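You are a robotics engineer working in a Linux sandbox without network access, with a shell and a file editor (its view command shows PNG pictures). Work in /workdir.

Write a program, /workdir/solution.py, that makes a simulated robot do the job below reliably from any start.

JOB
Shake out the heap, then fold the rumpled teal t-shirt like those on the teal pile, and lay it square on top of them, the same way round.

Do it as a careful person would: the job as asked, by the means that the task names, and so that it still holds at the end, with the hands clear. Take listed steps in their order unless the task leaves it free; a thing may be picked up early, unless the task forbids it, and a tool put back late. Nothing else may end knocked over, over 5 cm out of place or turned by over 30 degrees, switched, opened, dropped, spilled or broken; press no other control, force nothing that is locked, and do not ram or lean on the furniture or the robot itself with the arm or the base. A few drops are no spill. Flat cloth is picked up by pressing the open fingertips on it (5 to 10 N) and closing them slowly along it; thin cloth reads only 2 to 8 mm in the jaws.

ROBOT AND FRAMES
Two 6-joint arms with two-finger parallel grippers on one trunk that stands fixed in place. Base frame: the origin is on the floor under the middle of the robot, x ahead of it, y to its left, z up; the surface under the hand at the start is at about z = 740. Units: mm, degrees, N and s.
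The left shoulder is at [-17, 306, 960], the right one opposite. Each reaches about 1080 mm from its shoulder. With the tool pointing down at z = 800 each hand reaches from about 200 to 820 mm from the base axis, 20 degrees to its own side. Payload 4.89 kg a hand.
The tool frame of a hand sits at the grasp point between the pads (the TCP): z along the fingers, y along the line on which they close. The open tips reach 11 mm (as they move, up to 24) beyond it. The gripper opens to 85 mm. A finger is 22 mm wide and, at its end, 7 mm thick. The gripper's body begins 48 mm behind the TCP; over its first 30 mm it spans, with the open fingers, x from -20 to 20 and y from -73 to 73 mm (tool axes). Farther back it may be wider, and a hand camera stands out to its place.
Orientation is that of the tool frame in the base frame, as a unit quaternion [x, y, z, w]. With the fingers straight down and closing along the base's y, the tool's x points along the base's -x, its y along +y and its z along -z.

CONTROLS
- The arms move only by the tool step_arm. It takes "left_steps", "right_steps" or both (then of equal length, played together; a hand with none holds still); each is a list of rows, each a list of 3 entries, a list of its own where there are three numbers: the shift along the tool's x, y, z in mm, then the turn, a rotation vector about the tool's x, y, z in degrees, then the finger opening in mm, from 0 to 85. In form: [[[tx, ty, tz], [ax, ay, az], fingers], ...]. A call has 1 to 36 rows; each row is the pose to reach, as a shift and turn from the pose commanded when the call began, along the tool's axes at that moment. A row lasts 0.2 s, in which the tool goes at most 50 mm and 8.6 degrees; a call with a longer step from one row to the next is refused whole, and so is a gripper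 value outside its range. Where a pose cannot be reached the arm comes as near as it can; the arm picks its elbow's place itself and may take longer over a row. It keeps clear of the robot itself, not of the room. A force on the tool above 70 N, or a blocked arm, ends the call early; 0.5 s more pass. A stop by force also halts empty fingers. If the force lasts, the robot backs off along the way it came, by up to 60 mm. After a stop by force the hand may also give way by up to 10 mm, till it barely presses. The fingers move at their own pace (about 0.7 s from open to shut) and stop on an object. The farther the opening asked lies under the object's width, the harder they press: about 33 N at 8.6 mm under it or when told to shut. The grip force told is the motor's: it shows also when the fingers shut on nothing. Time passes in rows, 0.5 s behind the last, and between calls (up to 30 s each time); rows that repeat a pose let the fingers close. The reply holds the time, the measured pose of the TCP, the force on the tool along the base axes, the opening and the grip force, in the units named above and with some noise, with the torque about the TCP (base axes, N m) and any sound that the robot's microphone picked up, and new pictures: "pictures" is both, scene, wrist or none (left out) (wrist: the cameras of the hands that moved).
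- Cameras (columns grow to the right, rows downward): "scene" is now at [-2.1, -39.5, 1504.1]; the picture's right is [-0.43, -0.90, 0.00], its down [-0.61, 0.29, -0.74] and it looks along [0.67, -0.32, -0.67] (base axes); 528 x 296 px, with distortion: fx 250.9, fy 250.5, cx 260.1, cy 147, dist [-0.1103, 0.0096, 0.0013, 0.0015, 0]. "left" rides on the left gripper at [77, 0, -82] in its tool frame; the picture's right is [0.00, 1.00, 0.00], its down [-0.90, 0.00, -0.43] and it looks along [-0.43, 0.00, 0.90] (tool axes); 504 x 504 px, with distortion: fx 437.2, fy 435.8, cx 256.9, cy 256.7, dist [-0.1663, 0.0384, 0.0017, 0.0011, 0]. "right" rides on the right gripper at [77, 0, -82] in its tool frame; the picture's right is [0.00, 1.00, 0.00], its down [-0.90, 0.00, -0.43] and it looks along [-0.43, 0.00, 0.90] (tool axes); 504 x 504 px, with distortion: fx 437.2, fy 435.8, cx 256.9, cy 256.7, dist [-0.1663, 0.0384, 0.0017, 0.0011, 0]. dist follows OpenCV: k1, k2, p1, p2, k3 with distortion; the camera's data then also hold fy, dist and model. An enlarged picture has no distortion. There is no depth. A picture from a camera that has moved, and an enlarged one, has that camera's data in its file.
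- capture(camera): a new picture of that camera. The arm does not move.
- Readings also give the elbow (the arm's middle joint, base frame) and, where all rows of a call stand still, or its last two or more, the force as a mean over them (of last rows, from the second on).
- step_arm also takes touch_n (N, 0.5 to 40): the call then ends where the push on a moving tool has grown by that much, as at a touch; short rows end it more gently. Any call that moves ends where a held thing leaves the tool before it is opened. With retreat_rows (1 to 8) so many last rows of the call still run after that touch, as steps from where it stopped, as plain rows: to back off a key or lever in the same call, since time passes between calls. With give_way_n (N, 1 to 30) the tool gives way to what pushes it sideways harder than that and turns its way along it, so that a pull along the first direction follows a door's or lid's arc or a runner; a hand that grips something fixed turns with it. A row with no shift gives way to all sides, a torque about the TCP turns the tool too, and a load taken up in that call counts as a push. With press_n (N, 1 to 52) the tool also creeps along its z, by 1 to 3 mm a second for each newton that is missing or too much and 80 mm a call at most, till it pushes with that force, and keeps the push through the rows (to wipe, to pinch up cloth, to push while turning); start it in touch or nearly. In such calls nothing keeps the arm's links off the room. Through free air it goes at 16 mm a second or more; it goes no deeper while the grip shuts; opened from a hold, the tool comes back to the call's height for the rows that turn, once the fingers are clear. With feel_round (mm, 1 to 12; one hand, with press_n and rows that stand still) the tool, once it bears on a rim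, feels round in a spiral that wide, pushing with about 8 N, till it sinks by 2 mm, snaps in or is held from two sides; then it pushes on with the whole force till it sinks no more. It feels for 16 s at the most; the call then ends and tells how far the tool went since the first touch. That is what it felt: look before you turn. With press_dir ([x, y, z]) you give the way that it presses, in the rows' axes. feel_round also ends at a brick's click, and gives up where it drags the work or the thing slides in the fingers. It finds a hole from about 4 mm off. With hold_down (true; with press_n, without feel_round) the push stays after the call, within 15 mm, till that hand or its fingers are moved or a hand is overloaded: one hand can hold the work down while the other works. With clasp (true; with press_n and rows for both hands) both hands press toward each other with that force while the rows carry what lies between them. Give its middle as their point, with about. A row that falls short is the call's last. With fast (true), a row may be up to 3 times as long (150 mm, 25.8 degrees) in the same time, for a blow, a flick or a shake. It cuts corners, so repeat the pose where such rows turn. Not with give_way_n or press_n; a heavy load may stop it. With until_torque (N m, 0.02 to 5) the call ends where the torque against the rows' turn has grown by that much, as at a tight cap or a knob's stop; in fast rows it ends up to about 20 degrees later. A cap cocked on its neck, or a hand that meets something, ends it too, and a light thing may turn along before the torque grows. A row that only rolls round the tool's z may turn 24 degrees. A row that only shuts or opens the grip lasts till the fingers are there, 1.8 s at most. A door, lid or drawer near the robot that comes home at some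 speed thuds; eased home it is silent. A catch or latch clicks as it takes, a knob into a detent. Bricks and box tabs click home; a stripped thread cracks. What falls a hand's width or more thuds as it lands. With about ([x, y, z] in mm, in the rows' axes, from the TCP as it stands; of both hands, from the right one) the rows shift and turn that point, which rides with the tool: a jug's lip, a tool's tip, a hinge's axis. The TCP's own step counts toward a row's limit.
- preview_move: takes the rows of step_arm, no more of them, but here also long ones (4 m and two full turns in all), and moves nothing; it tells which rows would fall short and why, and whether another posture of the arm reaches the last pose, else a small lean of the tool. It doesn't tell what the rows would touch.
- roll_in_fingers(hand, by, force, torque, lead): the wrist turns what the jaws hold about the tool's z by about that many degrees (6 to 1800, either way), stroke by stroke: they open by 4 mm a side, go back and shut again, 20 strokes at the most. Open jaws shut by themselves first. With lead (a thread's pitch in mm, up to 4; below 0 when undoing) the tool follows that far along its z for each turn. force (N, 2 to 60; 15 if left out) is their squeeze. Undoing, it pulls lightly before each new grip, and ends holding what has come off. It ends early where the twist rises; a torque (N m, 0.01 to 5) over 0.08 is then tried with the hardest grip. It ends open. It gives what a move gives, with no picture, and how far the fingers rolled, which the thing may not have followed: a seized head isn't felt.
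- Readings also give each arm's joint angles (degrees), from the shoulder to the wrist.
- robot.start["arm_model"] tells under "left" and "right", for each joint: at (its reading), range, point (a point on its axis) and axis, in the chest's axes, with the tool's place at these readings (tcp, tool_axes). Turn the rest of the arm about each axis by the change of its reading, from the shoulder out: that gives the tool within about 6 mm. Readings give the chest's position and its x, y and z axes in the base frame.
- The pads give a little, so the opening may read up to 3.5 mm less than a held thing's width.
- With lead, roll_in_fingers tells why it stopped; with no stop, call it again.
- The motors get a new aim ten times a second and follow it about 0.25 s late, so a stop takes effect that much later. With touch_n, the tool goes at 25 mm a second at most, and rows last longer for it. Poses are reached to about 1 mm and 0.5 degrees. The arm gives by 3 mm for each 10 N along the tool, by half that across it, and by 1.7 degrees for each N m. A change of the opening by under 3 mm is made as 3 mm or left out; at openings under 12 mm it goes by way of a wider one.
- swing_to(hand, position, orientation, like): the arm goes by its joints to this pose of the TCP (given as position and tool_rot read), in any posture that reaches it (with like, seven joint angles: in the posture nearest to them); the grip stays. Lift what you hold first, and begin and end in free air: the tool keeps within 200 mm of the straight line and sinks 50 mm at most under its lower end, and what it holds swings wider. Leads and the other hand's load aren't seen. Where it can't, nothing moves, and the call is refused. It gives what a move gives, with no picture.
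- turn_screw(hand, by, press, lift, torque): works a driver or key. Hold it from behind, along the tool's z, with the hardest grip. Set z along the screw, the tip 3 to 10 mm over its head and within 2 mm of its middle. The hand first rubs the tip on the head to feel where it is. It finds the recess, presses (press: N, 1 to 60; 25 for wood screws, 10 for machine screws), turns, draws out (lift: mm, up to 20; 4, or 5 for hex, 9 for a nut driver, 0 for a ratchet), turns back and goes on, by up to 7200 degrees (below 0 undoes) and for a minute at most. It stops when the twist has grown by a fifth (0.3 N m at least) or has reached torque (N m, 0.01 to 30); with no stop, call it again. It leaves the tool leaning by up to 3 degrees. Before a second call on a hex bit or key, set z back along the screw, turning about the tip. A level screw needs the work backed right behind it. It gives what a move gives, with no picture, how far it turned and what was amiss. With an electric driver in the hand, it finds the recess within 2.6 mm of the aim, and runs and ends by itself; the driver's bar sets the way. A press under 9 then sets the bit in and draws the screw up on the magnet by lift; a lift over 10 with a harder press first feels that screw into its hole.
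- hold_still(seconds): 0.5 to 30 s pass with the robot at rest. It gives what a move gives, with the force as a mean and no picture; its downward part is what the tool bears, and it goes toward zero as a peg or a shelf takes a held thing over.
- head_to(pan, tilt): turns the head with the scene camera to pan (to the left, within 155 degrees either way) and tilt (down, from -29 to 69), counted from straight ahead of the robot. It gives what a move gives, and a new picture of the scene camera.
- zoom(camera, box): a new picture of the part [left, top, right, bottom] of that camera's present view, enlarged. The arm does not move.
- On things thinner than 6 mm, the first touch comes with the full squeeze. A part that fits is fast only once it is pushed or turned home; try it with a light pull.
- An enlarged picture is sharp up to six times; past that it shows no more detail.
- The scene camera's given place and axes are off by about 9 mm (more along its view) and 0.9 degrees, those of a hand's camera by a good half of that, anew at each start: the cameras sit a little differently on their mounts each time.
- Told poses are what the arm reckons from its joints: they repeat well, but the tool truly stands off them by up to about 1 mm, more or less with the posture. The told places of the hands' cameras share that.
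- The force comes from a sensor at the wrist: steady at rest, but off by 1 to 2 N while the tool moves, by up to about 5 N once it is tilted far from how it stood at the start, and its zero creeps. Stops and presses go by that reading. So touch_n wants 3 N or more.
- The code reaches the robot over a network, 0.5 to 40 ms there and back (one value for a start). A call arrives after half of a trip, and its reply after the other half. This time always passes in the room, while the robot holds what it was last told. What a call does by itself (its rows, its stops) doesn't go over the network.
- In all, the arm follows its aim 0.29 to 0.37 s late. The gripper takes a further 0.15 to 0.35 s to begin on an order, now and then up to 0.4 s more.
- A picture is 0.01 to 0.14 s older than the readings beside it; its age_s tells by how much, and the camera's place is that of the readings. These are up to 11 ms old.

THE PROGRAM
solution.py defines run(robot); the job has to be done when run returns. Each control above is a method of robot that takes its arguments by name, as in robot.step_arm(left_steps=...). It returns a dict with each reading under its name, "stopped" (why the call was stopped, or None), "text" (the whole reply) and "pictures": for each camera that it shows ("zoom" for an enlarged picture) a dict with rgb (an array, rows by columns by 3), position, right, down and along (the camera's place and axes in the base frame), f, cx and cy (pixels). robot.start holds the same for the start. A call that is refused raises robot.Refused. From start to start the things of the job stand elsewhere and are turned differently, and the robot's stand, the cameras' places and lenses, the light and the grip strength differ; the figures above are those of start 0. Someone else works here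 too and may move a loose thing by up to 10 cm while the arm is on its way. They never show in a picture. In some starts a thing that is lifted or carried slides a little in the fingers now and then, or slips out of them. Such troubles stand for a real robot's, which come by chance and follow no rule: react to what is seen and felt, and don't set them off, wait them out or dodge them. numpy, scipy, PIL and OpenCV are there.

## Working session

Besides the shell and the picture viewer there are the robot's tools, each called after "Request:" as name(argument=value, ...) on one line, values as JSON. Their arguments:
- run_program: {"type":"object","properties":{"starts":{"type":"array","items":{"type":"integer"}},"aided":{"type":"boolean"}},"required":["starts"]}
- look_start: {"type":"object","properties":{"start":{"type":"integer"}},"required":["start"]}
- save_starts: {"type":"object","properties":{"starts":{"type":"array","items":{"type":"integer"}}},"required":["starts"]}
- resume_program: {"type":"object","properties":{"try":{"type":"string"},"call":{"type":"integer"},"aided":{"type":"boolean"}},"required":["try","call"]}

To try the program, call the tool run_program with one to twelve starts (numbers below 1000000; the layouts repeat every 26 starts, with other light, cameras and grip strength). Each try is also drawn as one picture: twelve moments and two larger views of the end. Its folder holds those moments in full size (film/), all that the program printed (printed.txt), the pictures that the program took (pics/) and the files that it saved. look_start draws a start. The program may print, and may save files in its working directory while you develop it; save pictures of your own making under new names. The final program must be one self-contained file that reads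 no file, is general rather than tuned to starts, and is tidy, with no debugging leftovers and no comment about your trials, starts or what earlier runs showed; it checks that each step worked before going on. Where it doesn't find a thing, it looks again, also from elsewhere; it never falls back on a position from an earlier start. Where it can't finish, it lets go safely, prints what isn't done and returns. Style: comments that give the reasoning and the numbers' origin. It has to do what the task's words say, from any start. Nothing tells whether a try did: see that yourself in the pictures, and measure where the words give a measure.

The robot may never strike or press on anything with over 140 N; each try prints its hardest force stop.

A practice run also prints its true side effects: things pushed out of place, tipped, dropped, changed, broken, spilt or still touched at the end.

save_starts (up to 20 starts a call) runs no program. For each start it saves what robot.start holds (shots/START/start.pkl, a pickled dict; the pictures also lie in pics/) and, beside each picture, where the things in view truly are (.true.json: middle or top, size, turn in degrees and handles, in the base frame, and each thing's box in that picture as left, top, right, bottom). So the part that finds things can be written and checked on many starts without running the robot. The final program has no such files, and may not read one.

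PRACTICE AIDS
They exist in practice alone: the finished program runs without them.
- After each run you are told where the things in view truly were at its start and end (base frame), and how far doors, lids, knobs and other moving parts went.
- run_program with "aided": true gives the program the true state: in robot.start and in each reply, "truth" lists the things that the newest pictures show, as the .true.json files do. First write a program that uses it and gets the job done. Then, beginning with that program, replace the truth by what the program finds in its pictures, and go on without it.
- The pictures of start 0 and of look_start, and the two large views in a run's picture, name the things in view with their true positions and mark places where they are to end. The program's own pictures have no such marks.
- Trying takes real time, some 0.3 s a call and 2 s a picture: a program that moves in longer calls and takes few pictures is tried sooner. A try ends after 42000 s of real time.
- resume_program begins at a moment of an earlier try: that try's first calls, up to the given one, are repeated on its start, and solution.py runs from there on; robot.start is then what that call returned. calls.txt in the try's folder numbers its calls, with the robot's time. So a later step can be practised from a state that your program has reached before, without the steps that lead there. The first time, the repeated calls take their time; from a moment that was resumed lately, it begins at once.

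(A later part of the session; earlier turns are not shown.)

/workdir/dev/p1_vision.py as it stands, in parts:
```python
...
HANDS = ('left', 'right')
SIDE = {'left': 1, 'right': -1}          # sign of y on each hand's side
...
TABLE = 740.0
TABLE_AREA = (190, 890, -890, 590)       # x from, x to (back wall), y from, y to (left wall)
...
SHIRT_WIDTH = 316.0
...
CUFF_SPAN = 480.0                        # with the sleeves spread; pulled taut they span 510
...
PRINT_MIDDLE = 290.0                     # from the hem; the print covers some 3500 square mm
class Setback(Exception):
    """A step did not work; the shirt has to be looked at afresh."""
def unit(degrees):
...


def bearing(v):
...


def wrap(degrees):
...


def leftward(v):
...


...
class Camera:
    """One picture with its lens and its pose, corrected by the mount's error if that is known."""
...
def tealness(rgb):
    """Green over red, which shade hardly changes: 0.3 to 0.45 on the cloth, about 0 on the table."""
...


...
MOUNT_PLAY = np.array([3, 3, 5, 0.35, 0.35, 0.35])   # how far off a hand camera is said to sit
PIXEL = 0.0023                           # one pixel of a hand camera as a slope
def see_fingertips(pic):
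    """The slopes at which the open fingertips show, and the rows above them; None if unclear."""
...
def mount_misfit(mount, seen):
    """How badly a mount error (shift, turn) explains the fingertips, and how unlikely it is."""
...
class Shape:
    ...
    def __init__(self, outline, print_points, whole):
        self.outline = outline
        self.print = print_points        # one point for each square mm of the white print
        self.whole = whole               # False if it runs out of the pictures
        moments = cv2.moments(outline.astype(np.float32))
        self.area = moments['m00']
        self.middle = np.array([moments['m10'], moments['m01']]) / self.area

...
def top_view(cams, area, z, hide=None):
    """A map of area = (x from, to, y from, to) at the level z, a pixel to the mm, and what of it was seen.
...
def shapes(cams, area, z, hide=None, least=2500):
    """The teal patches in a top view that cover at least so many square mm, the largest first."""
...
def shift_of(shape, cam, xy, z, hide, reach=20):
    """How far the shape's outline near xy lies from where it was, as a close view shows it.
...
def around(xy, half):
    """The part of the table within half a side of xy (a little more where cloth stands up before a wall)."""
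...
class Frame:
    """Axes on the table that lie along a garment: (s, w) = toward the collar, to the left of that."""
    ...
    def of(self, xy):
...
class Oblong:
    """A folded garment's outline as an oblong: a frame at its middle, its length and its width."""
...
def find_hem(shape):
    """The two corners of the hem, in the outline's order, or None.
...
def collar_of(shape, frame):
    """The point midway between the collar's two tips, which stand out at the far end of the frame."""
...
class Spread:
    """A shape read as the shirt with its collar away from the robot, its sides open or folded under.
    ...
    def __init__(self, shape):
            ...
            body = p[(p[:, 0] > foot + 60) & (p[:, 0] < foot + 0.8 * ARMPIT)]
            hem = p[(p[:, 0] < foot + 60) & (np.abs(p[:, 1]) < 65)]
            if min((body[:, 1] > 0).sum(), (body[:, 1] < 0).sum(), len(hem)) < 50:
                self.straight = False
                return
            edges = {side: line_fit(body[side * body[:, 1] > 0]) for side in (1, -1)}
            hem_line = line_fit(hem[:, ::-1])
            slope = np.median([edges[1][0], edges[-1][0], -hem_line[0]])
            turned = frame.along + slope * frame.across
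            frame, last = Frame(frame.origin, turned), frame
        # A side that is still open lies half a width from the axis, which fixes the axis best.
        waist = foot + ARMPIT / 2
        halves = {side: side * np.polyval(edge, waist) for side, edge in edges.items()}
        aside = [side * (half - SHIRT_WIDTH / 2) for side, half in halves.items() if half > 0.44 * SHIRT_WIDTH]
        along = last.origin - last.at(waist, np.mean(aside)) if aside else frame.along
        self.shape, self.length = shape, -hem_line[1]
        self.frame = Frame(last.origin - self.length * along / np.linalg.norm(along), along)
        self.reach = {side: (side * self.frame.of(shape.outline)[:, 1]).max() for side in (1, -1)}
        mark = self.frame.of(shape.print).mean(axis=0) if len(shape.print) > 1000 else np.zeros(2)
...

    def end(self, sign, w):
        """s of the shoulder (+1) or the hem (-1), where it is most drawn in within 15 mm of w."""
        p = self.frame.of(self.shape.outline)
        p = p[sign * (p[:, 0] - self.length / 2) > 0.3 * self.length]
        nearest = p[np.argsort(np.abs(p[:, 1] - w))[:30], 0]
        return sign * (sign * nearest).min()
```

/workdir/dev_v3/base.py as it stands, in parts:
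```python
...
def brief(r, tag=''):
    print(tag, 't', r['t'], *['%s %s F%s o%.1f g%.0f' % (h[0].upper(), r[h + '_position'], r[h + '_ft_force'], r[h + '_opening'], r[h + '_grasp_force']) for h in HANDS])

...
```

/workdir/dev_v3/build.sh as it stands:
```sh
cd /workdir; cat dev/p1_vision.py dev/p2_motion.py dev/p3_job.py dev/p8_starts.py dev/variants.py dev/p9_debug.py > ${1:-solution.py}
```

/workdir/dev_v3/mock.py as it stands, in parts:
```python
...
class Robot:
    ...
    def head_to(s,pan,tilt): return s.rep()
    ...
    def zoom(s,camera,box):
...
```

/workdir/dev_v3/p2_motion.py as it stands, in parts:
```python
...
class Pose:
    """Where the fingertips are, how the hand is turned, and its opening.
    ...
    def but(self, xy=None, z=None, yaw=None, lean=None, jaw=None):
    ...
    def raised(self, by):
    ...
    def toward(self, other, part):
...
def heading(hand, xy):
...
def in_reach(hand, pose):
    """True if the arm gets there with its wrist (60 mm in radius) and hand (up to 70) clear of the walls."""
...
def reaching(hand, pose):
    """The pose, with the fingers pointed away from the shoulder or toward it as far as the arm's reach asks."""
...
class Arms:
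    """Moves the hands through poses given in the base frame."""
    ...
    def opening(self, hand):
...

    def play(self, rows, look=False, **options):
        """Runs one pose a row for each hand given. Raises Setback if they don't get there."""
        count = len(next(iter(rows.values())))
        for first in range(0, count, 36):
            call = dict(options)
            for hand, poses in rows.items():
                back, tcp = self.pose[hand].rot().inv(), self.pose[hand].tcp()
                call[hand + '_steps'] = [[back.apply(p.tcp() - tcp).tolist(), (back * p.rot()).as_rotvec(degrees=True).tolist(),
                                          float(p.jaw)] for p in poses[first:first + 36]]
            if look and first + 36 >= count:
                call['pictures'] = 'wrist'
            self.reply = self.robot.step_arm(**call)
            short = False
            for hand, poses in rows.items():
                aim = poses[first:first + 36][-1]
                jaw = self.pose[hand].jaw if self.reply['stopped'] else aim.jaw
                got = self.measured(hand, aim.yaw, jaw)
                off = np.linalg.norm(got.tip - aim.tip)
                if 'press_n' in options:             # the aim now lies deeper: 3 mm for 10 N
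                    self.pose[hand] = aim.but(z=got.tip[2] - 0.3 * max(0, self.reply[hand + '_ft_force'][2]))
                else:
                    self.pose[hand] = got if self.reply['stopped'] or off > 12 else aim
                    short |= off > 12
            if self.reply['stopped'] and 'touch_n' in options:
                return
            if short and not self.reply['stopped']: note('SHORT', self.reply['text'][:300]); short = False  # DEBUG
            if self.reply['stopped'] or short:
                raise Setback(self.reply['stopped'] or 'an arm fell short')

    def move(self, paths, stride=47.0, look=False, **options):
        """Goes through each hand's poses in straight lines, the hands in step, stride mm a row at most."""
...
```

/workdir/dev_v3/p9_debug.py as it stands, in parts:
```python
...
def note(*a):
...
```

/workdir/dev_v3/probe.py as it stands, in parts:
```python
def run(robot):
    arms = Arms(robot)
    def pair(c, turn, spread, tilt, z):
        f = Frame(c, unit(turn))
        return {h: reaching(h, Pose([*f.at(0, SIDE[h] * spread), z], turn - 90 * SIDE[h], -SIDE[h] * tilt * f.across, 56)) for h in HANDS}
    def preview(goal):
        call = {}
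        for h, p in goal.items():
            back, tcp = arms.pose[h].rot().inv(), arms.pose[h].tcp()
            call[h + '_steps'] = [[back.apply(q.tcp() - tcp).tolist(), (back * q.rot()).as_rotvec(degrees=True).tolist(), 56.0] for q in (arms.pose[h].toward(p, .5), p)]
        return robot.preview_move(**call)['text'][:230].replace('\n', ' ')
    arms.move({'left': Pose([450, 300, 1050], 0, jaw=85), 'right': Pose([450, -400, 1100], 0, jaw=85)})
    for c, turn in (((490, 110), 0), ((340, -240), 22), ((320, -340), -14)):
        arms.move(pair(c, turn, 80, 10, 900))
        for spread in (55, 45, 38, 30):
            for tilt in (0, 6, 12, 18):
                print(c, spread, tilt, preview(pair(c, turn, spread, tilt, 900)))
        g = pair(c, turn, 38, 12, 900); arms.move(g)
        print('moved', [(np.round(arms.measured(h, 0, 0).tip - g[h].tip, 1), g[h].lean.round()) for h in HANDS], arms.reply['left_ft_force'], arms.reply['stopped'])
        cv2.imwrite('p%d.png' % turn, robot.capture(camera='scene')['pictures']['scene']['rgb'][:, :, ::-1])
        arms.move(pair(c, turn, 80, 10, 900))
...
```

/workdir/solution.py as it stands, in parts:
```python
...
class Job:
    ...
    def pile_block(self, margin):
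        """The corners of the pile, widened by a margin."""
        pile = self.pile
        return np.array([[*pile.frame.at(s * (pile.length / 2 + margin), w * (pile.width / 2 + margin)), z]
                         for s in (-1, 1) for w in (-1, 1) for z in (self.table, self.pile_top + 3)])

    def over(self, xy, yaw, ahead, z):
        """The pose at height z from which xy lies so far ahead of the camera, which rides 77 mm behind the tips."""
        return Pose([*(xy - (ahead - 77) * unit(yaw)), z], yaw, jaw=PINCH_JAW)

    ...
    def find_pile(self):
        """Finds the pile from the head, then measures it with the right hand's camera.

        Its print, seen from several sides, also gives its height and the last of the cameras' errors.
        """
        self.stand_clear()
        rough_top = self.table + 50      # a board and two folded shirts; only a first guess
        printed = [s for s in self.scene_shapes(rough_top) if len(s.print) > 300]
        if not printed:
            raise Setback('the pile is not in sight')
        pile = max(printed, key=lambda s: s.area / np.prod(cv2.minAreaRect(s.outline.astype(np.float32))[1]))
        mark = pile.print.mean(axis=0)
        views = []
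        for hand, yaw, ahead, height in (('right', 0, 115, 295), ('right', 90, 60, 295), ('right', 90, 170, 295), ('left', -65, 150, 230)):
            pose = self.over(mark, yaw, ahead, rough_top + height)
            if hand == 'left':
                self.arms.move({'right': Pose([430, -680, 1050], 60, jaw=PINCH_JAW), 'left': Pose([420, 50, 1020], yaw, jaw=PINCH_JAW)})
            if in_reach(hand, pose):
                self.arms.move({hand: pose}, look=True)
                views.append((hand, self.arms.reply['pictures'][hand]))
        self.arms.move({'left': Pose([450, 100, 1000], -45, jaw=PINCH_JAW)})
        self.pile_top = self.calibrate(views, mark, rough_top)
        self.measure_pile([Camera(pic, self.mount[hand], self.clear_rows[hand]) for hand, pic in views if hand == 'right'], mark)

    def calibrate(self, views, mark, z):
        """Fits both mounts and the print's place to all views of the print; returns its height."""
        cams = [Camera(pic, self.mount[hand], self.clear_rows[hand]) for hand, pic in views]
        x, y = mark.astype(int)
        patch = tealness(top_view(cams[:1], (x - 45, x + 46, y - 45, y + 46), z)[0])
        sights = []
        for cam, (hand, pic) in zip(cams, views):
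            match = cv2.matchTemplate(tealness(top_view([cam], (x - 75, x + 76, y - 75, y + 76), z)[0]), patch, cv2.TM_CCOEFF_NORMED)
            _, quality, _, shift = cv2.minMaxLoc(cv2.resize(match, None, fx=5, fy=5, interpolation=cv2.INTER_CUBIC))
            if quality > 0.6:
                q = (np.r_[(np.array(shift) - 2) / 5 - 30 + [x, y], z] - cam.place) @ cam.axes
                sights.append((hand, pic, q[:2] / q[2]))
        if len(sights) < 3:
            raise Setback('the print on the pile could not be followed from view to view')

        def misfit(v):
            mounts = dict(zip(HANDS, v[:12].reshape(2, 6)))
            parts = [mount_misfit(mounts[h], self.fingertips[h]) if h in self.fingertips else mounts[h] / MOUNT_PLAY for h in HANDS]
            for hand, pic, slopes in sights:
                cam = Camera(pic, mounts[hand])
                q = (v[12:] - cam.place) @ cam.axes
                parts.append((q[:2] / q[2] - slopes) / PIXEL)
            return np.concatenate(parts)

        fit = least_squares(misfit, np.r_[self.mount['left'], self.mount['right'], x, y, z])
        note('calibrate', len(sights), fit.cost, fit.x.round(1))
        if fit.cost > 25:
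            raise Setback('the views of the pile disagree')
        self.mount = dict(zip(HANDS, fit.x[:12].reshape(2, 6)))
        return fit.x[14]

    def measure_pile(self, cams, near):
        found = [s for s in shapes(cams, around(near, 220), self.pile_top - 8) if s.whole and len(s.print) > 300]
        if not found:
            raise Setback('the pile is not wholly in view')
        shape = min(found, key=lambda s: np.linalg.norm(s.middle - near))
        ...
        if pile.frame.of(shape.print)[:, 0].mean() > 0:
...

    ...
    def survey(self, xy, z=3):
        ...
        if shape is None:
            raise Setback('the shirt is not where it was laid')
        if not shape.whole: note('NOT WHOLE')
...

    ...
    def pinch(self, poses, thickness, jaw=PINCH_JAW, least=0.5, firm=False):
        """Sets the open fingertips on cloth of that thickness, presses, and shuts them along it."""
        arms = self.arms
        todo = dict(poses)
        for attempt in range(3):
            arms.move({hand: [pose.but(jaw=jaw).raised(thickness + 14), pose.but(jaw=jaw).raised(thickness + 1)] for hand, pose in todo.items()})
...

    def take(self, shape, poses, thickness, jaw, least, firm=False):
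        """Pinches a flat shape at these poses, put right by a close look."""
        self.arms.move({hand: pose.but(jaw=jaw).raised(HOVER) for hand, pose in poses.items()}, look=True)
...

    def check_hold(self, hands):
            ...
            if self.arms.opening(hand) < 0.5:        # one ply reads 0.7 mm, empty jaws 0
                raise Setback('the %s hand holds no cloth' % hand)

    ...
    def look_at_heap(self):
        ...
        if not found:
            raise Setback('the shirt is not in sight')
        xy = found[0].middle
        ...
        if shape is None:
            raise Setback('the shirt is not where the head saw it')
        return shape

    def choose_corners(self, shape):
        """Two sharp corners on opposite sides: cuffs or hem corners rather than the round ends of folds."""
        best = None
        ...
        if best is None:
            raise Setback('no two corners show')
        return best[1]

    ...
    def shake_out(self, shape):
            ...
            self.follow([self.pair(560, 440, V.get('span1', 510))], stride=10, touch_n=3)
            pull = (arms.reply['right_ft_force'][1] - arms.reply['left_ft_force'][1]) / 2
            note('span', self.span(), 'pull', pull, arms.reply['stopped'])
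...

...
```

```bash
cd /workdir; python3 - <<'E'
p='dev/p1_vision.py'; s=open(p).read()
a=s.index("    def end(self, sign, w):")
s=s[:a]+'''    def end(self, sign, w):
        """s of the shoulder (+1) or the hem (-1) just inward of w."""
        p = self.frame.of(self.shape.outline)
        return sign * (sign * p[np.abs(p[:, 1] - 0.9 * w) < 8, 0]).max()
'''
s=s.replace('''            turned = frame.along + slope * frame.across
            frame, last = Frame(frame.origin, turned), frame
''','''            last, frame = frame, Frame(frame.origin, frame.along + slope * frame.across)
''')
open(p,'w').write(s)
p='dev/p2_motion.py'; s=open(p).read()
s=s.replace("""            if short and not self.reply['stopped']: note('SHORT', self.reply['text'][:300]); short = False  # DEBUG\n""","")
s=s.replace('''    def play(self, rows''','''    def holds(self, hand):
        return self.pose[hand].jaw == 0 and self.opening(hand) > 0.5     # one ply reads 0.7 mm, empty jaws 0

    def span(self):
        return np.linalg.norm(self.pose['left'].tip - self.pose['right'].tip)

    def play(self, rows''')
open(p,'w').write(s)
E
cat > dev/p3_job.py <<'E'


# ------------------------------------------------------------------------------------ the job

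SURVEY_HEIGHT = 350.0                    # of the tips: the cameras are then 430 up and together see the whole shirt
HOVER = 75.0                             # of the tips, for a close look before a pinch
PINCH_FORCE = 6.0                        # within the 5 to 10 N that flat cloth asks for
TWO_PLIES = 1.8                          # the jaws read more than this when they hold front and back
# A pinch gathers the cloth between the open fingertips. It has to take every ply that lies there,
# so the opening grows with their number; a wider one than needed leaves a pucker.
CORNER_JAW, SIDE_JAW, HEM_JAW, STRIP_JAW = 24.0, 30.0, 36.0, 56.0
CORNER_INSET = 13.0                      # from a right-angled corner: both open fingertips stand on cloth

# Ways of both hands along the lane, as (x, height). The cloth trails behind them.
SHAKE_AT = (560, 440)                    # the shirt, 428 long, hangs clear of the table
LAY_AWAY = ((450, 400), (470, 320), (760, 40), (800, 8))     # from the cuffs, 330 above the hem
LAY_BY_COLLAR = ((310, 445), (330, 400), (670, 40), (715, 8))
# From the hem: a first, low pass spreads the sleeves; in the second the collar just leaves the table and unfolds.
LAY_TOWARD = ((730, 290), (560, 290), (350, 30), (650, 260), (745, 425), (745, 385), (640, 335), (360, 30), (310, 5))

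# Lifting a side: (inward, up) at the top. Side and sleeve, 150 mm, must hang free; for the second
# side no more than the strip's width may leave the table, or the first would fall open.
FIRST_LIFT, SECOND_LIFT = (175, 200), (155, 175)
# How far inside the pile's edge the folds are pinched, at the hem and at the shoulder. A fold is
# round and takes some 4 mm, and the shoulders widen as much again when the strip is hung up.
CREASE_INSET = (4, 7)
FIRST_EXTRA = 5                          # the first fold also rolls out a little while the second is made
STRIP_SPREAD = 57.0                      # of the pinches from the strip's middle: amid the flaps, the wrists just clear
TOE_IN = 12.0                            # fingers that point inward keep the hanging flaps from swinging out
# Drawing the hanging strip onto the pile, as (way still to go, height) in parts of its hanging length.
DRAW = ((1.3, 0.8), (1.05, 0.7), (0.75, 0.58), (0.45, 0.38), (0.15, 0.19))
DRAW_FROM = (1.4, 0.925)
HEM_FLAP = ((0.74, 0.35), (0.35, 0.22))
PACKET = 30.0                            # thickness of the shirt when folded
TOLERANCE = 23.0                         # the job's 25 mm, less what a picture may be off
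STICKING_OUT = 15.0


class Job:
    def __init__(self, robot):
        self.robot = robot
        self.arms = Arms(robot)
        self.mount = {hand: np.zeros(6) for hand in HANDS}
        self.clear_rows = {hand: 295 for hand in HANDS}
        self.fingertips = {}
        self.pile = None                 # an Oblong
        self.pile_top = None
        self.lane = None                 # y of the middle of the shirt when laid out
        self.rest = None                 # where the hands set the cloth down if a step breaks off
        self.last_held = []              # where the corners of the last shake were let go
        self.shaken = False
        self.refolds = 0
        self.on_pile = False

    # ---- looking

    def hand_camera(self, hand):
        return Camera(self.arms.reply['pictures'][hand], self.mount[hand], self.clear_rows[hand])

    def pile_block(self, margin):
        """The corners of the pile, widened by a margin."""
        pile = self.pile
        return np.array([[*pile.frame.at(s * (pile.length / 2 + margin), w * (pile.width / 2 + margin)), z]
                         for s in (-1, 1) for w in (-1, 1) for z in (TABLE, self.pile_top + 3)])

    @staticmethod
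    def over(xy, yaw, ahead, z):
        """The pose at height z from which xy lies so far ahead of the camera, which rides 77 mm behind the tips."""
        return Pose([*(xy - (ahead - 77) * unit(yaw)), z], yaw, jaw=CORNER_JAW)

    def stand_clear(self):
        """Both hands open, high and to the sides, where neither arm hides the table from the head."""
        self.arms.move({'left': Pose([450, 300, 1050], 0, jaw=85), 'right': Pose([450, -400, 1100], 0, jaw=85)})

    def from_head(self, z, hide=None, wanted=lambda shape: True):
        """Teal shapes on the table as the head sees them: straight ahead, else to either side."""
        self.stand_clear()
        for pan in (0, -35, 35):
            self.robot.head_to(pan=pan, tilt=50)
            pic = self.robot.zoom(camera='scene', box=[70, 50, 470, 275])['pictures']['zoom']
            area = (TABLE_AREA[0], TABLE_AREA[1] + 100, *TABLE_AREA[2:])
            found = [shape for shape in shapes([Camera(pic)], area, z, hide) if wanted(shape)]
            if found:
                return found
        return []

    def calibrate_hands(self):
        """A first guess at how each hand camera sits, from where it sees the open fingertips."""
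        for x in (450, 520, 600):        # they show best before the bare table
            self.arms.move({'left': Pose([x, 250, 1020], 0, jaw=85), 'right': Pose([x, -560, 1020], 0, jaw=85)}, look=True)
            for hand in set(HANDS) - set(self.fingertips):
                found = see_fingertips(self.arms.reply['pictures'][hand])
                fit = found and least_squares(mount_misfit, np.zeros(6), args=(found[0],))
                if fit and fit.cost < 15:
                    self.fingertips[hand], self.clear_rows[hand] = found
                    self.mount[hand] = fit.x
            if len(self.fingertips) == 2:
                break

    def find_pile(self):
        """Finds the pile from the head, then measures it with the right hand's camera.

        Its print, seen from several sides, also gives its height and the last of the cameras' errors.
        """
        rough_top = TABLE + 45           # a board and two folded shirts; only a first guess
        printed = self.from_head(rough_top, wanted=lambda shape: len(shape.print) > 300)
        if not printed:
            raise Setback('the pile is not in sight')
        # Should the loose shirt show its print too, the pile is the more compact of the two.
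        mark = max(printed, key=lambda shape: shape.area / len(shape.outline) ** 2).print.mean(axis=0)
        views = []
        for hand, yaw, ahead, height in (('right', 0, 115, 300), ('right', 90, 60, 300), ('right', 90, 170, 300), ('left', -65, 150, 235)):
            pose = self.over(mark, yaw, ahead, rough_top + height)
            if hand == 'left':
                self.arms.move({'right': Pose([430, -680, 1050], 60, jaw=CORNER_JAW), 'left': Pose([420, 50, 1020], yaw, jaw=CORNER_JAW)})
            if in_reach(hand, pose):
                self.arms.move({hand: pose}, look=True)
                views.append((hand, self.arms.reply['pictures'][hand]))
        self.arms.move({'left': Pose([450, 100, 1000], -45, jaw=CORNER_JAW)})
        self.pile_top = self.calibrate(views, mark, rough_top)
        self.pile = self.measure_pile([Camera(pic, self.mount[hand], self.clear_rows[hand]) for hand, pic in views if hand == 'right'], mark)
        # The right sleeve is to lie 20 mm clear of the pile, the left hand to keep off the wall.
        self.lane = float(np.clip(self.pile_block(20)[:, 1].max() + CUFF_SPAN / 2, 100, 160))

    def calibrate(self, views, mark, z):
        """Fits both mounts and the print's place to all views of the print; returns its height."""
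        cams = [Camera(pic, self.mount[hand], self.clear_rows[hand]) for hand, pic in views]
        x, y = mark.astype(int)
        patch = tealness(top_view(cams[:1], (x - 45, x + 46, y - 45, y + 46), z)[0])
        sights = []
        for cam, (hand, pic) in zip(cams, views):
            match = cv2.matchTemplate(tealness(top_view([cam], (x - 75, x + 76, y - 75, y + 76), z)[0]), patch, cv2.TM_CCOEFF_NORMED)
            _, quality, _, shift = cv2.minMaxLoc(cv2.resize(match, None, fx=5, fy=5, interpolation=cv2.INTER_CUBIC))
            if quality > 0.6:
                q = (np.r_[(np.array(shift) - 2) / 5 - 30 + [x, y], z] - cam.place) @ cam.axes
                sights.append((hand, pic, q[:2] / q[2]))
        if len(sights) < 3:
            raise Setback('the print on the pile could not be followed from view to view')

        def misfit(v):
            mounts = dict(zip(HANDS, v[:12].reshape(2, 6)))
            parts = [mount_misfit(mounts[h], self.fingertips[h]) if h in self.fingertips else mounts[h] / MOUNT_PLAY for h in HANDS]
            for hand, pic, slopes in sights:
                cam = Camera(pic, mounts[hand])
                q = (v[12:] - cam.place) @ cam.axes
                parts.append((q[:2] / q[2] - slopes) / PIXEL)
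            return np.concatenate(parts)

        fit = least_squares(misfit, np.r_[self.mount['left'], self.mount['right'], x, y, z])
        if fit.cost > 40:                # some 13 terms are spare, so an honest fit leaves about 7
            raise Setback('the views of the pile disagree')
        self.mount = dict(zip(HANDS, fit.x[:12].reshape(2, 6)))
        return fit.x[14]

    def measure_pile(self, cams, near):
        """The pile's outline, which its rounded edges put some 8 mm under its top."""
        found = [s for s in shapes(cams, around(near, 220), self.pile_top - 8) if s.whole and len(s.print) > 300]
        if not found:
            raise Setback('the pile is not wholly in view')
        shape = min(found, key=lambda s: np.linalg.norm(s.middle - near))
        box = cv2.boxPoints(cv2.minAreaRect(shape.outline.astype(np.float32)))
        pile = Oblong(shape, max(box[1] - box[0], box[2] - box[1], key=np.linalg.norm).astype(float))
        if pile.overhang > 25:
            raise Setback('something lies against the pile')
        # The print is on the chest, some 25 mm off the middle and away from the collar.
        return Oblong(shape, -pile.frame.along) if pile.frame.of(shape.print)[:, 0].mean() > 0 else pile

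    def look_down_on_pile(self):
        """The right hand's camera plumb over the pile, where the height of an edge hardly shifts it."""
        frame = self.pile.frame
        view = Pose([*frame.at(0, 44), self.pile_top + 330], bearing(frame.across), -16 * frame.across, CORNER_JAW)
        self.arms.move({'left': Pose([450, 130, 1000], -70, jaw=CORNER_JAW), 'right': reaching('right', view)}, look=True)
        return self.hand_camera('right')

    def survey(self, xy, z=3):
        """The shirt about xy, each half seen from above by one hand; z is the height of its edges."""
        for _ in range(2):
            xy = np.clip(xy, [400, -150], [650, 220])        # where both hands get above it
            self.arms.move({hand: reaching(hand, self.over(xy, -90 * SIDE[hand], 240, TABLE + SURVEY_HEIGHT)) for hand in HANDS}, look=True)
            found = shapes([self.hand_camera(hand) for hand in HANDS], around(xy, 340), TABLE + z, self.pile_block(8))
            if not found:
                raise Setback('the shirt is not where it was laid')
            if found[0].whole:
                break
            xy = (found[0].outline.min(axis=0) + found[0].outline.max(axis=0)) / 2
        return found[0]

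    def find_shirt(self):
        """The loose shirt wherever it lies: first from the head, then from above."""
        found = self.from_head(TABLE + 25, self.pile_block(25))
        if not found:
            self.on_pile = self.shaken   # the one place where it can't be told from the other shirts
            raise Setback('the shirt is not in sight')
        xy = found[0].middle
        if xy[1] > -170:
            return self.survey(xy)
        # The left hand doesn't reach so far; meanwhile it comes as near as it may.
        view = reaching('right', self.over(xy, 0, 105, TABLE + 345))
        self.arms.move({'right': view, 'left': Pose([480, max(60, xy[1] + 330), 950], -55, jaw=CORNER_JAW)}, look=True)
        found = shapes([self.hand_camera('right')], around(xy, 330), TABLE + 3, self.pile_block(8))
        if not found:
            raise Setback('the shirt is not where the head saw it')
        return found[0]

    # ---- taking hold and letting go

    @staticmethod
    def pinch_pose(hand, xy, yaws, jaw):
        """The pose that sets both fingertips down at xy, leaning no more than the arm's reach asks; or None."""
        yaws = [heading(hand, xy) + wrap(yaw - heading(hand, xy)) for yaw in yaws]
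        for tilt in range(0, 37, 4):
            for yaw in yaws:
                for lean in (tilt, -tilt):
                    # A leaning finger, 22 mm wide, stands on the edge that is nearer the wrist.
                    pose = Pose([*(xy + np.clip(lean / 2, -5, 5) * unit(yaw)), TABLE + 11 * np.sin(np.radians(tilt))],
                                yaw, lean * unit(yaw), jaw)
                    if in_reach(hand, pose) and in_reach(hand, pose.raised(HOVER)):
                        return pose
        return None

    def corner_pose(self, hand, corner):
        inward = corner['inward']
        return self.pinch_pose(hand, corner['place'] + CORNER_INSET * unit(inward), (inward, inward + 180), CORNER_JAW)

    def take_corners(self, corners):
        """Pinches up a corner of the heap with each hand given, after a close look at it."""
        poses = {hand: self.corner_pose(hand, corner) for hand, corner in corners.items()}
        self.arms.move({hand: [pose.raised(130), pose.raised(HOVER)] for hand, pose in poses.items()}, look=True)   # over the heap
        for hand, corner in corners.items():
            place = corner['place']
            seen = shapes([self.hand_camera(hand)], around(place, 70), TABLE + 3, self.pile_block(8), least=400)
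            near = [c['place'] - place for shape in seen for c in shape.corners(150)
                    if np.linalg.norm(c['place'] - place) < 22 and abs(wrap(c['inward'] - corner['inward'])) < 50]
            if near:
                poses[hand] = poses[hand].but(xy=poses[hand].tip[:2] + min(near, key=np.linalg.norm))
            elif not any(np.linalg.norm(shape.outline - place, axis=1).min() < 8 for shape in seen):
                raise Setback('the heap has moved')
        self.pinch(poses, 2, least=0.5, firm=True)

    def take(self, shape, poses, thickness, firm=False):
        """Pinches a flat shape at these poses, put right by a close look."""
        if None in poses.values():
            raise Setback('the shirt lies out of reach')
        self.arms.move({hand: pose.raised(HOVER) for hand, pose in poses.items()}, look=True)
        for hand, pose in poses.items():
            shift, wrong = shift_of(shape, self.hand_camera(hand), pose.tip[:2], TABLE + thickness, self.pile_block(8))
            if wrong > 0.16 or np.abs(shift).max() > 17:     # the height of a fold alone spoils less than half as much
                raise Setback('the shirt has moved')
            poses[hand] = pose.but(xy=pose.tip[:2] + shift)
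        self.pinch(poses, thickness, TWO_PLIES, firm)

    def pinch(self, poses, thickness, least, firm):
        """Sets the open fingertips on cloth of that thickness, presses, and shuts them along it.

        A hand whose jaws then read less than least tries again with a wider opening.
        """
        arms, todo = self.arms, dict(poses)
        for attempt in range(3):
            arms.move({hand: [pose.raised(thickness + 14), pose.raised(thickness + 1)] for hand, pose in todo.items()})
            arms.play({hand: [arms.pose[hand]] * 3 + [arms.pose[hand].but(jaw=0)] for hand in todo}, press_n=PINCH_FORCE)
            for _ in range(2 if firm else 0):        # jaws that stalled on the soft ridge bite once more
                slack = [hand for hand in todo if arms.reply[hand + '_grasp_force'] < 10]
                if slack:
                    arms.play({hand: [arms.pose[hand].but(jaw=jaw) for jaw in (max(8, arms.opening(hand) + 3.5), 0)] for hand in slack})
            todo = {hand: pose.but(jaw=pose.jaw + 6) for hand, pose in todo.items() if arms.opening(hand) < least}
            if not todo or attempt == 2 or (attempt and all(arms.holds(hand) for hand in todo)):
                break
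            self.let_go(todo, max(pose.jaw for pose in todo.values()))
        self.check_hold(poses)

    def check_hold(self, hands):
        for hand in hands:
            if not self.arms.holds(hand):
                raise Setback('the %s hand holds no cloth' % hand)

    def follow(self, stages, **options):
        """Carries the cloth through these stages, each a pose for every hand that holds it."""
        self.arms.move({hand: [stage[hand] for stage in stages] for hand in stages[0]}, **options)
        self.check_hold(stages[0])

    def let_go(self, hands, jaw):
        """Opens, gives the fingers two rows to do so, and lifts them out."""
        opened = {hand: self.arms.pose[hand].but(jaw=jaw) for hand in hands}
        self.arms.move({hand: [pose, pose.raised(15), pose.raised(60)] for hand, pose in opened.items()})
        self.rest = None

    def sweep_off(self, way, jaw):
        """Opens and leaves by way, toward the fold, so that the trailing finger tips the pinched ridge over."""
        paths = {}
        for hand in HANDS:
            pose = self.arms.pose[hand].but(jaw=jaw)
            beyond = pose.but(xy=pose.tip[:2] + way)
            paths[hand] = [pose, pose.raised(2), pose.raised(4), reaching(hand, beyond.raised(6)), reaching(hand, beyond.raised(60))]
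        self.arms.move(paths, stride=25)
        self.rest = None

    def put_down(self):
        """After a setback: lays down what is still held, where its step would have ended, and lifts the hands."""
        arms = self.arms
        try:
            if self.rest and any(arms.holds(hand) for hand in HANDS):
                # Level at first, so that what hangs from the hands passes over the pile.
                arms.move({hand: [arms.pose[hand].toward(rest, 0.6).but(z=max(arms.pose[hand].tip[2], TABLE + 20)), rest.but(z=TABLE + 20)]
                           for hand, rest in self.rest.items()}, stride=35)
        finally:
            self.rest = None
            arms.move({hand: [pose.but(jaw=40)] * 3 + [reaching(hand, pose.but(z=max(pose.tip[2], TABLE + 160), jaw=40))]
                       for hand, pose in arms.pose.items()})

    def pair(self, x, z, span, yaw=0, y=None, turn=0):
        """Both hands span apart across the lane, or turned from that; their cameras turned outward by yaw."""
        middle = np.array([x, self.lane if y is None else y])
        lean = (np.clip((x - 740) / 5, 0, 15), 0)            # keeps the wrists off the back wall
        return {hand: reaching(hand, Pose([*(middle + SIDE[hand] * span / 2 * unit(90 + turn)), TABLE + z], turn - yaw * SIDE[hand], lean))
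                for hand in HANDS}

    # ---- shaking out

    def choose_corners(self, shape):
        """Two sharp corners on opposite sides: cuffs or hem corners rather than the round ends of folds."""
        def tried(corner):
            return any(np.linalg.norm(corner['place'] - place) < 60 for place in self.last_held)

        def worth(pair):
            a, b = pair
            # Corners farther apart than the hem is long may lie on a diagonal, which opens nothing.
            return (min(np.linalg.norm(a['place'] - b['place']), SHIRT_WIDTH) + abs(wrap(a['inward'] - b['inward'])) / 2
                    - 4 * sum(max(0, c['tip'] - 124) for c in pair) - 300 * (tried(a) and tried(b)))

        corners = shape.corners(130)
        if len(corners) < 3:
            corners = shape.corners(170)
        pairs = [(a, b) for a in corners for b in corners
                 if a['place'][1] >= b['place'][1] and np.linalg.norm(a['place'] - b['place']) > 130]
        if not pairs:
            raise Setback('no two corners show')
        return dict(zip(HANDS, max(pairs, key=worth)))

    def draw_nearer(self, shape):
        """Draws the shirt by one corner toward the middle of the lane, where both hands reach it."""
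        goal = np.array([600, self.lane])
        for corner in sorted(shape.corners(170), key=lambda c: np.linalg.norm(c['place'] - goal)):
            hand = 'left' if corner['place'][1] > self.lane else 'right'
            if self.corner_pose(hand, corner):
                self.stand_clear()
                self.take_corners({hand: corner})
                start = self.arms.pose[hand]
                way = goal - start.tip[:2]
                end = reaching(hand, start.but(xy=start.tip[:2] + way * min(1, 250 / np.linalg.norm(way)), z=TABLE + 20))
                self.rest = {hand: end}
                self.follow([{hand: start.raised(80)}, {hand: end.raised(60)}, {hand: end}])
                self.let_go([hand], CORNER_JAW)
                return self.find_shirt()
        raise Setback('no corner of the shirt is in reach')

    def shake_and_lay(self, span, way):
        """Two quick beats at the shaking place, then down onto the table by that way."""
        x, z = SHAKE_AT
        beats = [self.pair(x + dx, z + dz, span, 90) for dx, dz in ((0, 0), (-55, 35), (45, -35), (-55, 35), (45, -35), (0, 0), (0, 0))]
        self.arms.play({hand: [beat[hand] for beat in beats] for hand in HANDS}, fast=True)
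        self.check_hold(HANDS)
        self.shaken = True
        self.follow([self.pair(x, z, span, 90) for x, z in way])
        self.last_held = [pose.tip[:2] for pose in self.arms.pose.values()]
        self.let_go(HANDS, CORNER_JAW)
        return self.survey([way[-1][0] - 190, self.lane])

    def shake_out(self, shape):
        arms = self.arms
        corners = self.choose_corners(shape)
        if not all(self.corner_pose(hand, corner) for hand, corner in corners.items()):
            return self.draw_nearer(shape)
        self.take_corners(corners)
        span = min(arms.span(), CUFF_SPAN)
        self.rest = self.pair(760, 20, span, 90)
        # Up and a little toward the lane, which eases the left arm at the end of its reach.
        rise = {hand: pose.but(xy=pose.tip[:2] + 75 * unit(bearing([400, self.lane] - pose.tip[:2])), z=TABLE + 130) for hand, pose in arms.pose.items()}
        self.follow([rise, self.pair(*SHAKE_AT, span, 90)])
        for _ in range(3):               # apart till the cloth pulls; a fold that slips open can feel like that too
            self.follow([self.pair(*SHAKE_AT, CUFF_SPAN + 30, 90)], stride=10, touch_n=3)
            if not arms.reply['stopped'] or arms.reply['right_ft_force'][1] - arms.reply['left_ft_force'][1] > 3:
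                break
        span = arms.span() - (14 if arms.reply['stopped'] else 0)        # a stop comes 0.25 s late, at 50 mm a second
        self.rest = self.pair(760, 20, span, 90)
        return self.shake_and_lay(span, LAY_AWAY)

    def shake_by_collar(self, shape, along):
        """Undoes a fold that has gone wrong: beside the collar the hands hold no flap."""
        frame = Frame(collar_of(shape, Frame(shape.middle, along)), along)
        self.take(shape, {hand: self.pinch_pose(hand, frame.at(-24, SIDE[hand] * STRIP_SPREAD), [bearing(along) - 90 * SIDE[hand]], CORNER_JAW)
                          for hand in HANDS}, 5, firm=True)
        span = self.arms.span()
        self.rest = self.pair(*LAY_BY_COLLAR[-1], span, 90)
        self.follow([self.pair(*SHAKE_AT, span, 90)])
        self.refolds = 0
        return self.shake_and_lay(span, LAY_BY_COLLAR)

    def lay_out(self, shape, hem):
        """Lifts the shirt by its hem and lays it down toward the robot, face up."""
        ends = np.array([corner['place'] for corner in hem])
        frame = Frame(ends.mean(axis=0), leftward(ends[1] - ends[0]))
        # The face comes up if the left hand takes the corner that is left when the face is seen.
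        facing = 1 if abs(bearing(frame.along)) < 90 else -1
        if len(shape.print) > 300:
            facing = 1
        elif frame.of(shape.outline)[:, 0].max() > PRINT_MIDDLE:
            facing = -1
        crossed = abs(bearing(facing * frame.along)) > 100
        if crossed:                      # the arms can't cross: take it the other way, only to turn it
            facing = -facing
        w = np.linalg.norm(ends[1] - ends[0]) / 2 - HEM_JAW              # a pinch at the very corner tucks it in
        self.take(shape, {hand: self.pinch_pose(hand, frame.at(17, facing * SIDE[hand] * w), [bearing(facing * frame.along)], HEM_JAW)
                          for hand in HANDS}, 3)
        span = self.arms.span()
        if crossed:
            turn = 95 * np.sign(bearing(facing * frame.along) + 1e-6)
            stages = [self.pair(530, z, span, y=y, turn=part * turn)
                      for y, z, part in ((self.lane, 300, 0.3), (self.lane + 40, 300, 1), (self.lane - 80, 30, 1), (self.lane - 130, 5, 1))]
        else:
            stages = [self.pair(x, z, span) for x, z in LAY_TOWARD]
        self.rest = stages[-1]
        self.follow(stages)
        self.let_go(HANDS, HEM_JAW)
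        self.last_held, self.refolds = [], 0
        return self.survey([500, self.lane])

    # ---- folding

    def fold_side(self, shirt, side):
        """Turns one side under: the hands take the line of the fold at the hem and at the shoulder."""
        frame, first = shirt.frame, shirt.reach[-side] > 0.44 * SHIRT_WIDTH
        hem, shoulder = [side * (self.pile.width / 2 - inset - FIRST_EXTRA * first) for inset in CREASE_INSET]
        near, far = HANDS[::side]        # each arm keeps to its own side of the other
        spots = {near: frame.at(shirt.end(-1, hem) + 16, hem), far: frame.at(shirt.end(1, shoulder) - 26, shoulder)}
        self.take(shirt.shape, {hand: self.pinch_pose(hand, xy, [bearing(frame.along)], SIDE_JAW) for hand, xy in spots.items()}, 3)
        self.rest = start = dict(self.arms.pose)
        inward, (across, up) = -side * frame.across, FIRST_LIFT if first else SECOND_LIFT

        def at(far_parts, near_parts=None):
            parts = {far: far_parts, near: near_parts or far_parts}
            return {hand: reaching(hand, start[hand].but(xy=start[hand].tip[:2] + u * across * inward, z=TABLE + max(h * up, 7)))
                    for hand, (u, h) in parts.items()}

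        # Inward as much as up, so that the rest of the shirt is not pulled along.
        self.follow([at((0.5, 0.5)), at((1, 1))], stride=40)
        # Down till the sleeve touches, then back at a slope that lays it flat. The short flap at
        # the hem is set down sooner and drawn, or its corner would spring outward.
        self.follow([at((0.97, 0.77)), at((0.72, 0.57), HEM_FLAP[0]), at((0.35, 0.27), HEM_FLAP[1]), at((0, 0))], stride=25)
        self.sweep_off(-35 * inward, 20)
        return self.survey(frame.at(shirt.length / 2, 15 * side * first), 6 if first else 10)

    def on_pile_at(self, s, height, spread, toe=0.0, jaw=0.0):
        """Both hands side by side over the pile, their cameras outward, their fingers pointing inward by toe."""
        frame = self.pile.frame
        return {hand: reaching(hand, Pose([*frame.at(s, SIDE[hand] * spread), self.pile_top + height], bearing(frame.along) - 90 * SIDE[hand],
                                          -SIDE[hand] * toe * frame.across, jaw)) for hand in HANDS}

    def put_on_pile(self, strip):
        """Makes the last fold in the air and draws the shirt onto the pile, fold first."""
        try:                             # someone may have moved the pile meanwhile
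            self.pile = self.measure_pile([self.look_down_on_pile()], self.pile.frame.origin)
        except Setback:
            self.find_pile()
        frame, length = strip.frame, self.pile.length
        poses = {hand: Pose([*frame.at(strip.length / 2 - length, SIDE[hand] * STRIP_SPREAD), TABLE], bearing(frame.along) - 90 * SIDE[hand], jaw=STRIP_JAW)
                 for hand in HANDS}
        self.arms.move({hand: pose.but(xy=pose.tip[:2] + 40 * SIDE[hand] * frame.across, z=TABLE + 200) for hand, pose in poses.items()})
        self.take(strip.shape, poses, 8, firm=True)
        self.rest = start = dict(self.arms.pose)
        spread, hang = self.arms.span() / 2, length - STRIP_JAW / 2      # the pinch has gathered the rest
        # Up and toward the collar, which stays where it is while the hem half swings in under.
        lifted = {hand: pose.but(xy=pose.tip[:2] + 0.7 * hang * frame.along, z=TABLE + hang, lean=-SIDE[hand] * TOE_IN * frame.across)
                  for hand, pose in start.items()}
        end = length / 2 - hang
        self.follow([lifted, {hand: pose.raised(25) for hand, pose in lifted.items()},
                     self.on_pile_at(end + DRAW_FROM[0] * hang, DRAW_FROM[1] * hang, spread, TOE_IN)])
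        self.on_pile, self.rest = True, None
        self.follow([self.on_pile_at(end + way * hang, height * hang, spread, TOE_IN) for way, height in DRAW]
                    + [self.on_pile_at(end, PACKET, spread)], stride=30)
        self.sweep_off(-25 * self.pile.frame.along, 30)

    # ---- checking the result

    def look_at_stack(self):
        """The outline of the pile with the shirt on it, whose edges are some 8 mm under the shirt's top."""
        found = shapes([self.look_down_on_pile()], around(self.pile.frame.origin, 220), self.pile_top + PACKET - 8)
        if not found:
            raise Setback('the pile is not in view')
        return min(found, key=lambda shape: np.linalg.norm(shape.middle - self.pile.frame.origin))

    def excess(self, stack):
        """How far the stack stands out beyond the pile: rows (fold, right) and (collar, left)."""
        now, then = self.pile.frame.of(stack.outline), self.pile.frame.of(self.pile.shape.outline)
        return np.array([then.min(axis=0) - now.min(axis=0), now.max(axis=0) - then.max(axis=0)])

    def square_up(self, stack):
        """Nudges in the shoulders, which widen in the air. A push of over 25 mm would raise a crease."""
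        p = self.pile.frame.of(stack.outline)
        stages = [{}, {}, {}, {}, {}, {}]
        for hand in HANDS:
            s, w = p[np.argmax(SIDE[hand] * p[:, 1])] * [1, SIDE[hand]]
            # The fingers are 22 mm wide; most of a push springs back.
            push = np.clip(2.5 * (w - self.pile.width / 2 - 4), -5, 25)
            for stage, (beside, height) in zip(stages, ((35, 150), (35, 14), (15, 14), (11 - push, 14), (35, 14), (35, 150))):
                stage[hand] = self.on_pile_at(np.clip(s, -70, 65), height, w + beside, 20, 30)[hand]
        self.arms.move({hand: [stage[hand] for stage in stages] for hand in HANDS})

    def inspect(self):
        """Squares the shirt up if it needs that; returns what is still amiss, or None."""
        stack = self.look_at_stack()
        if 17 < self.excess(stack)[:, 1].sum() < 45:
            self.square_up(stack)
            stack = self.look_at_stack()
        excess, frame = self.excess(stack), self.pile.frame
        if not stack.whole or np.abs(excess).max() > TOLERANCE:
            return 'the shirt lies off the edges of the pile'
        if np.abs(excess.sum(axis=0)).max() > TOLERANCE:
            return 'the shirt is not the size of the others'
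        if Oblong(stack, frame.along).overhang > STICKING_OUT:
            return 'something sticks out'
        if abs(frame.of(collar_of(stack, frame))[1]) > TOLERANCE or len(stack.print) < 1000:
            return 'the collar does not show in the middle'
        return None

    def take_off_pile(self):
        """Takes the shirt by its fold back to the lane and shakes it out again."""
        length = self.pile.length
        s = STRIP_JAW / 2 - length / 2 + 8           # both fingertips over the pile's top, where they can't grip it
        self.arms.move(self.on_pile_at(s, 150, STRIP_SPREAD + 40, jaw=STRIP_JAW))
        self.on_pile = False
        self.rest = self.pair(430, 20, 2 * STRIP_SPREAD, 90)
        self.pinch(self.on_pile_at(s, 0, STRIP_SPREAD, jaw=STRIP_JAW - 10), PACKET - 6, least=0.5, firm=False)
        span = self.arms.span()
        self.follow([self.on_pile_at(s + 0.6 * length, length + 20, span / 2)]
                    + [self.pair(x, z, span, 90) for x, z in ((650, length + 40), (650, length - 40), (440, 40), (420, PACKET - 6))])
        self.let_go(HANDS, 40)
        return self.shake_by_collar(self.survey([510, self.lane], 15), unit(0))

    # ---- the whole job

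    def step(self, shape):
        """Does what the shirt needs next. Returns its new shape, or None once it is on the pile."""
        if not self.shaken:
            return self.shake_out(shape)
        shirt = Spread(shape)
        # Beyond these bounds a hand would not reach the hem or the far shoulder, or a sleeve would meet the pile.
        if shirt.straight and 240 < shirt.frame.origin[0] < 340 and abs(shape.middle[1] - self.lane) < 70:
            side = max((1, -1), key=lambda side: min(shirt.reach[side], 0.45 * SHIRT_WIDTH))
            if shirt.reach[side] > 0.44 * SHIRT_WIDTH:
                return self.fold_side(shirt, side)
            strip = Oblong(shape, shirt.frame.along)
            if self.refolds < 2 and (strip.overhang > STICKING_OUT or strip.width > self.pile.width + STICKING_OUT):
                self.refolds += 1
                return self.fold_side(shirt, side)
            if strip.width > self.pile.width - TOLERANCE:
                return self.put_on_pile(strip)
        hem = find_hem(shape)
        if hem:
            return self.lay_out(shape, hem)
        if shirt.straight and self.last_held == []:
            return self.shake_by_collar(shape, shirt.frame.along)
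        return self.shake_out(shape)

    def do(self):
        """Returns None when the job is done, else what is amiss."""
        shape, amiss, redone = None, 'the shirt is not folded', 0
        for _ in range(30):              # the job takes seven rounds if nothing goes wrong
            try:
                if self.pile is None:
                    self.calibrate_hands()
                    self.find_pile()
                elif not self.on_pile:
                    shape = self.step(shape or self.find_shirt())
                else:
                    amiss = self.inspect()
                    if amiss is None or redone == 2:
                        break
                    print('Again, since %s.' % amiss)
                    redone, amiss = redone + 1, 'the shirt is not on the pile'
                    shape = self.take_off_pile()
            except (Setback, self.robot.Refused) as setback:
                print('Setback: %s.' % setback)
                shape = None
                self.settle()
        self.settle(clear=True)
        return amiss

    def settle(self, clear=False):
        """Gets the hands empty and into free air, whatever has happened."""
        for _ in range(3):
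            try:
                if clear:
                    return self.stand_clear()
                return self.put_down()
            except (Setback, self.robot.Refused) as setback:
                print('Setback while letting go: %s.' % setback)
E
cat > dev/p4_run.py <<'E'


def run(robot):
    amiss = Job(robot).do()
    print('Not done: %s.' % amiss if amiss else 'The shirt lies folded on the pile.')
E
grep -n "ft_force\|stopped" runs/013_start0/printed.txt | head -3; cat runs/013_start0/calls.txt | head -5
```

```text
7:span 506.4 pull 2.2 stopped in row 11 (right hand): the force on the tool changed by as much as was asked; the commanded pose now lies on the row's line, as far along as the tool got
1 1.3 s head_to
2 3.4 s step_arm
3 5.0 s step_arm
4 5.0 s zoom
5 6.9 s step_arm
```

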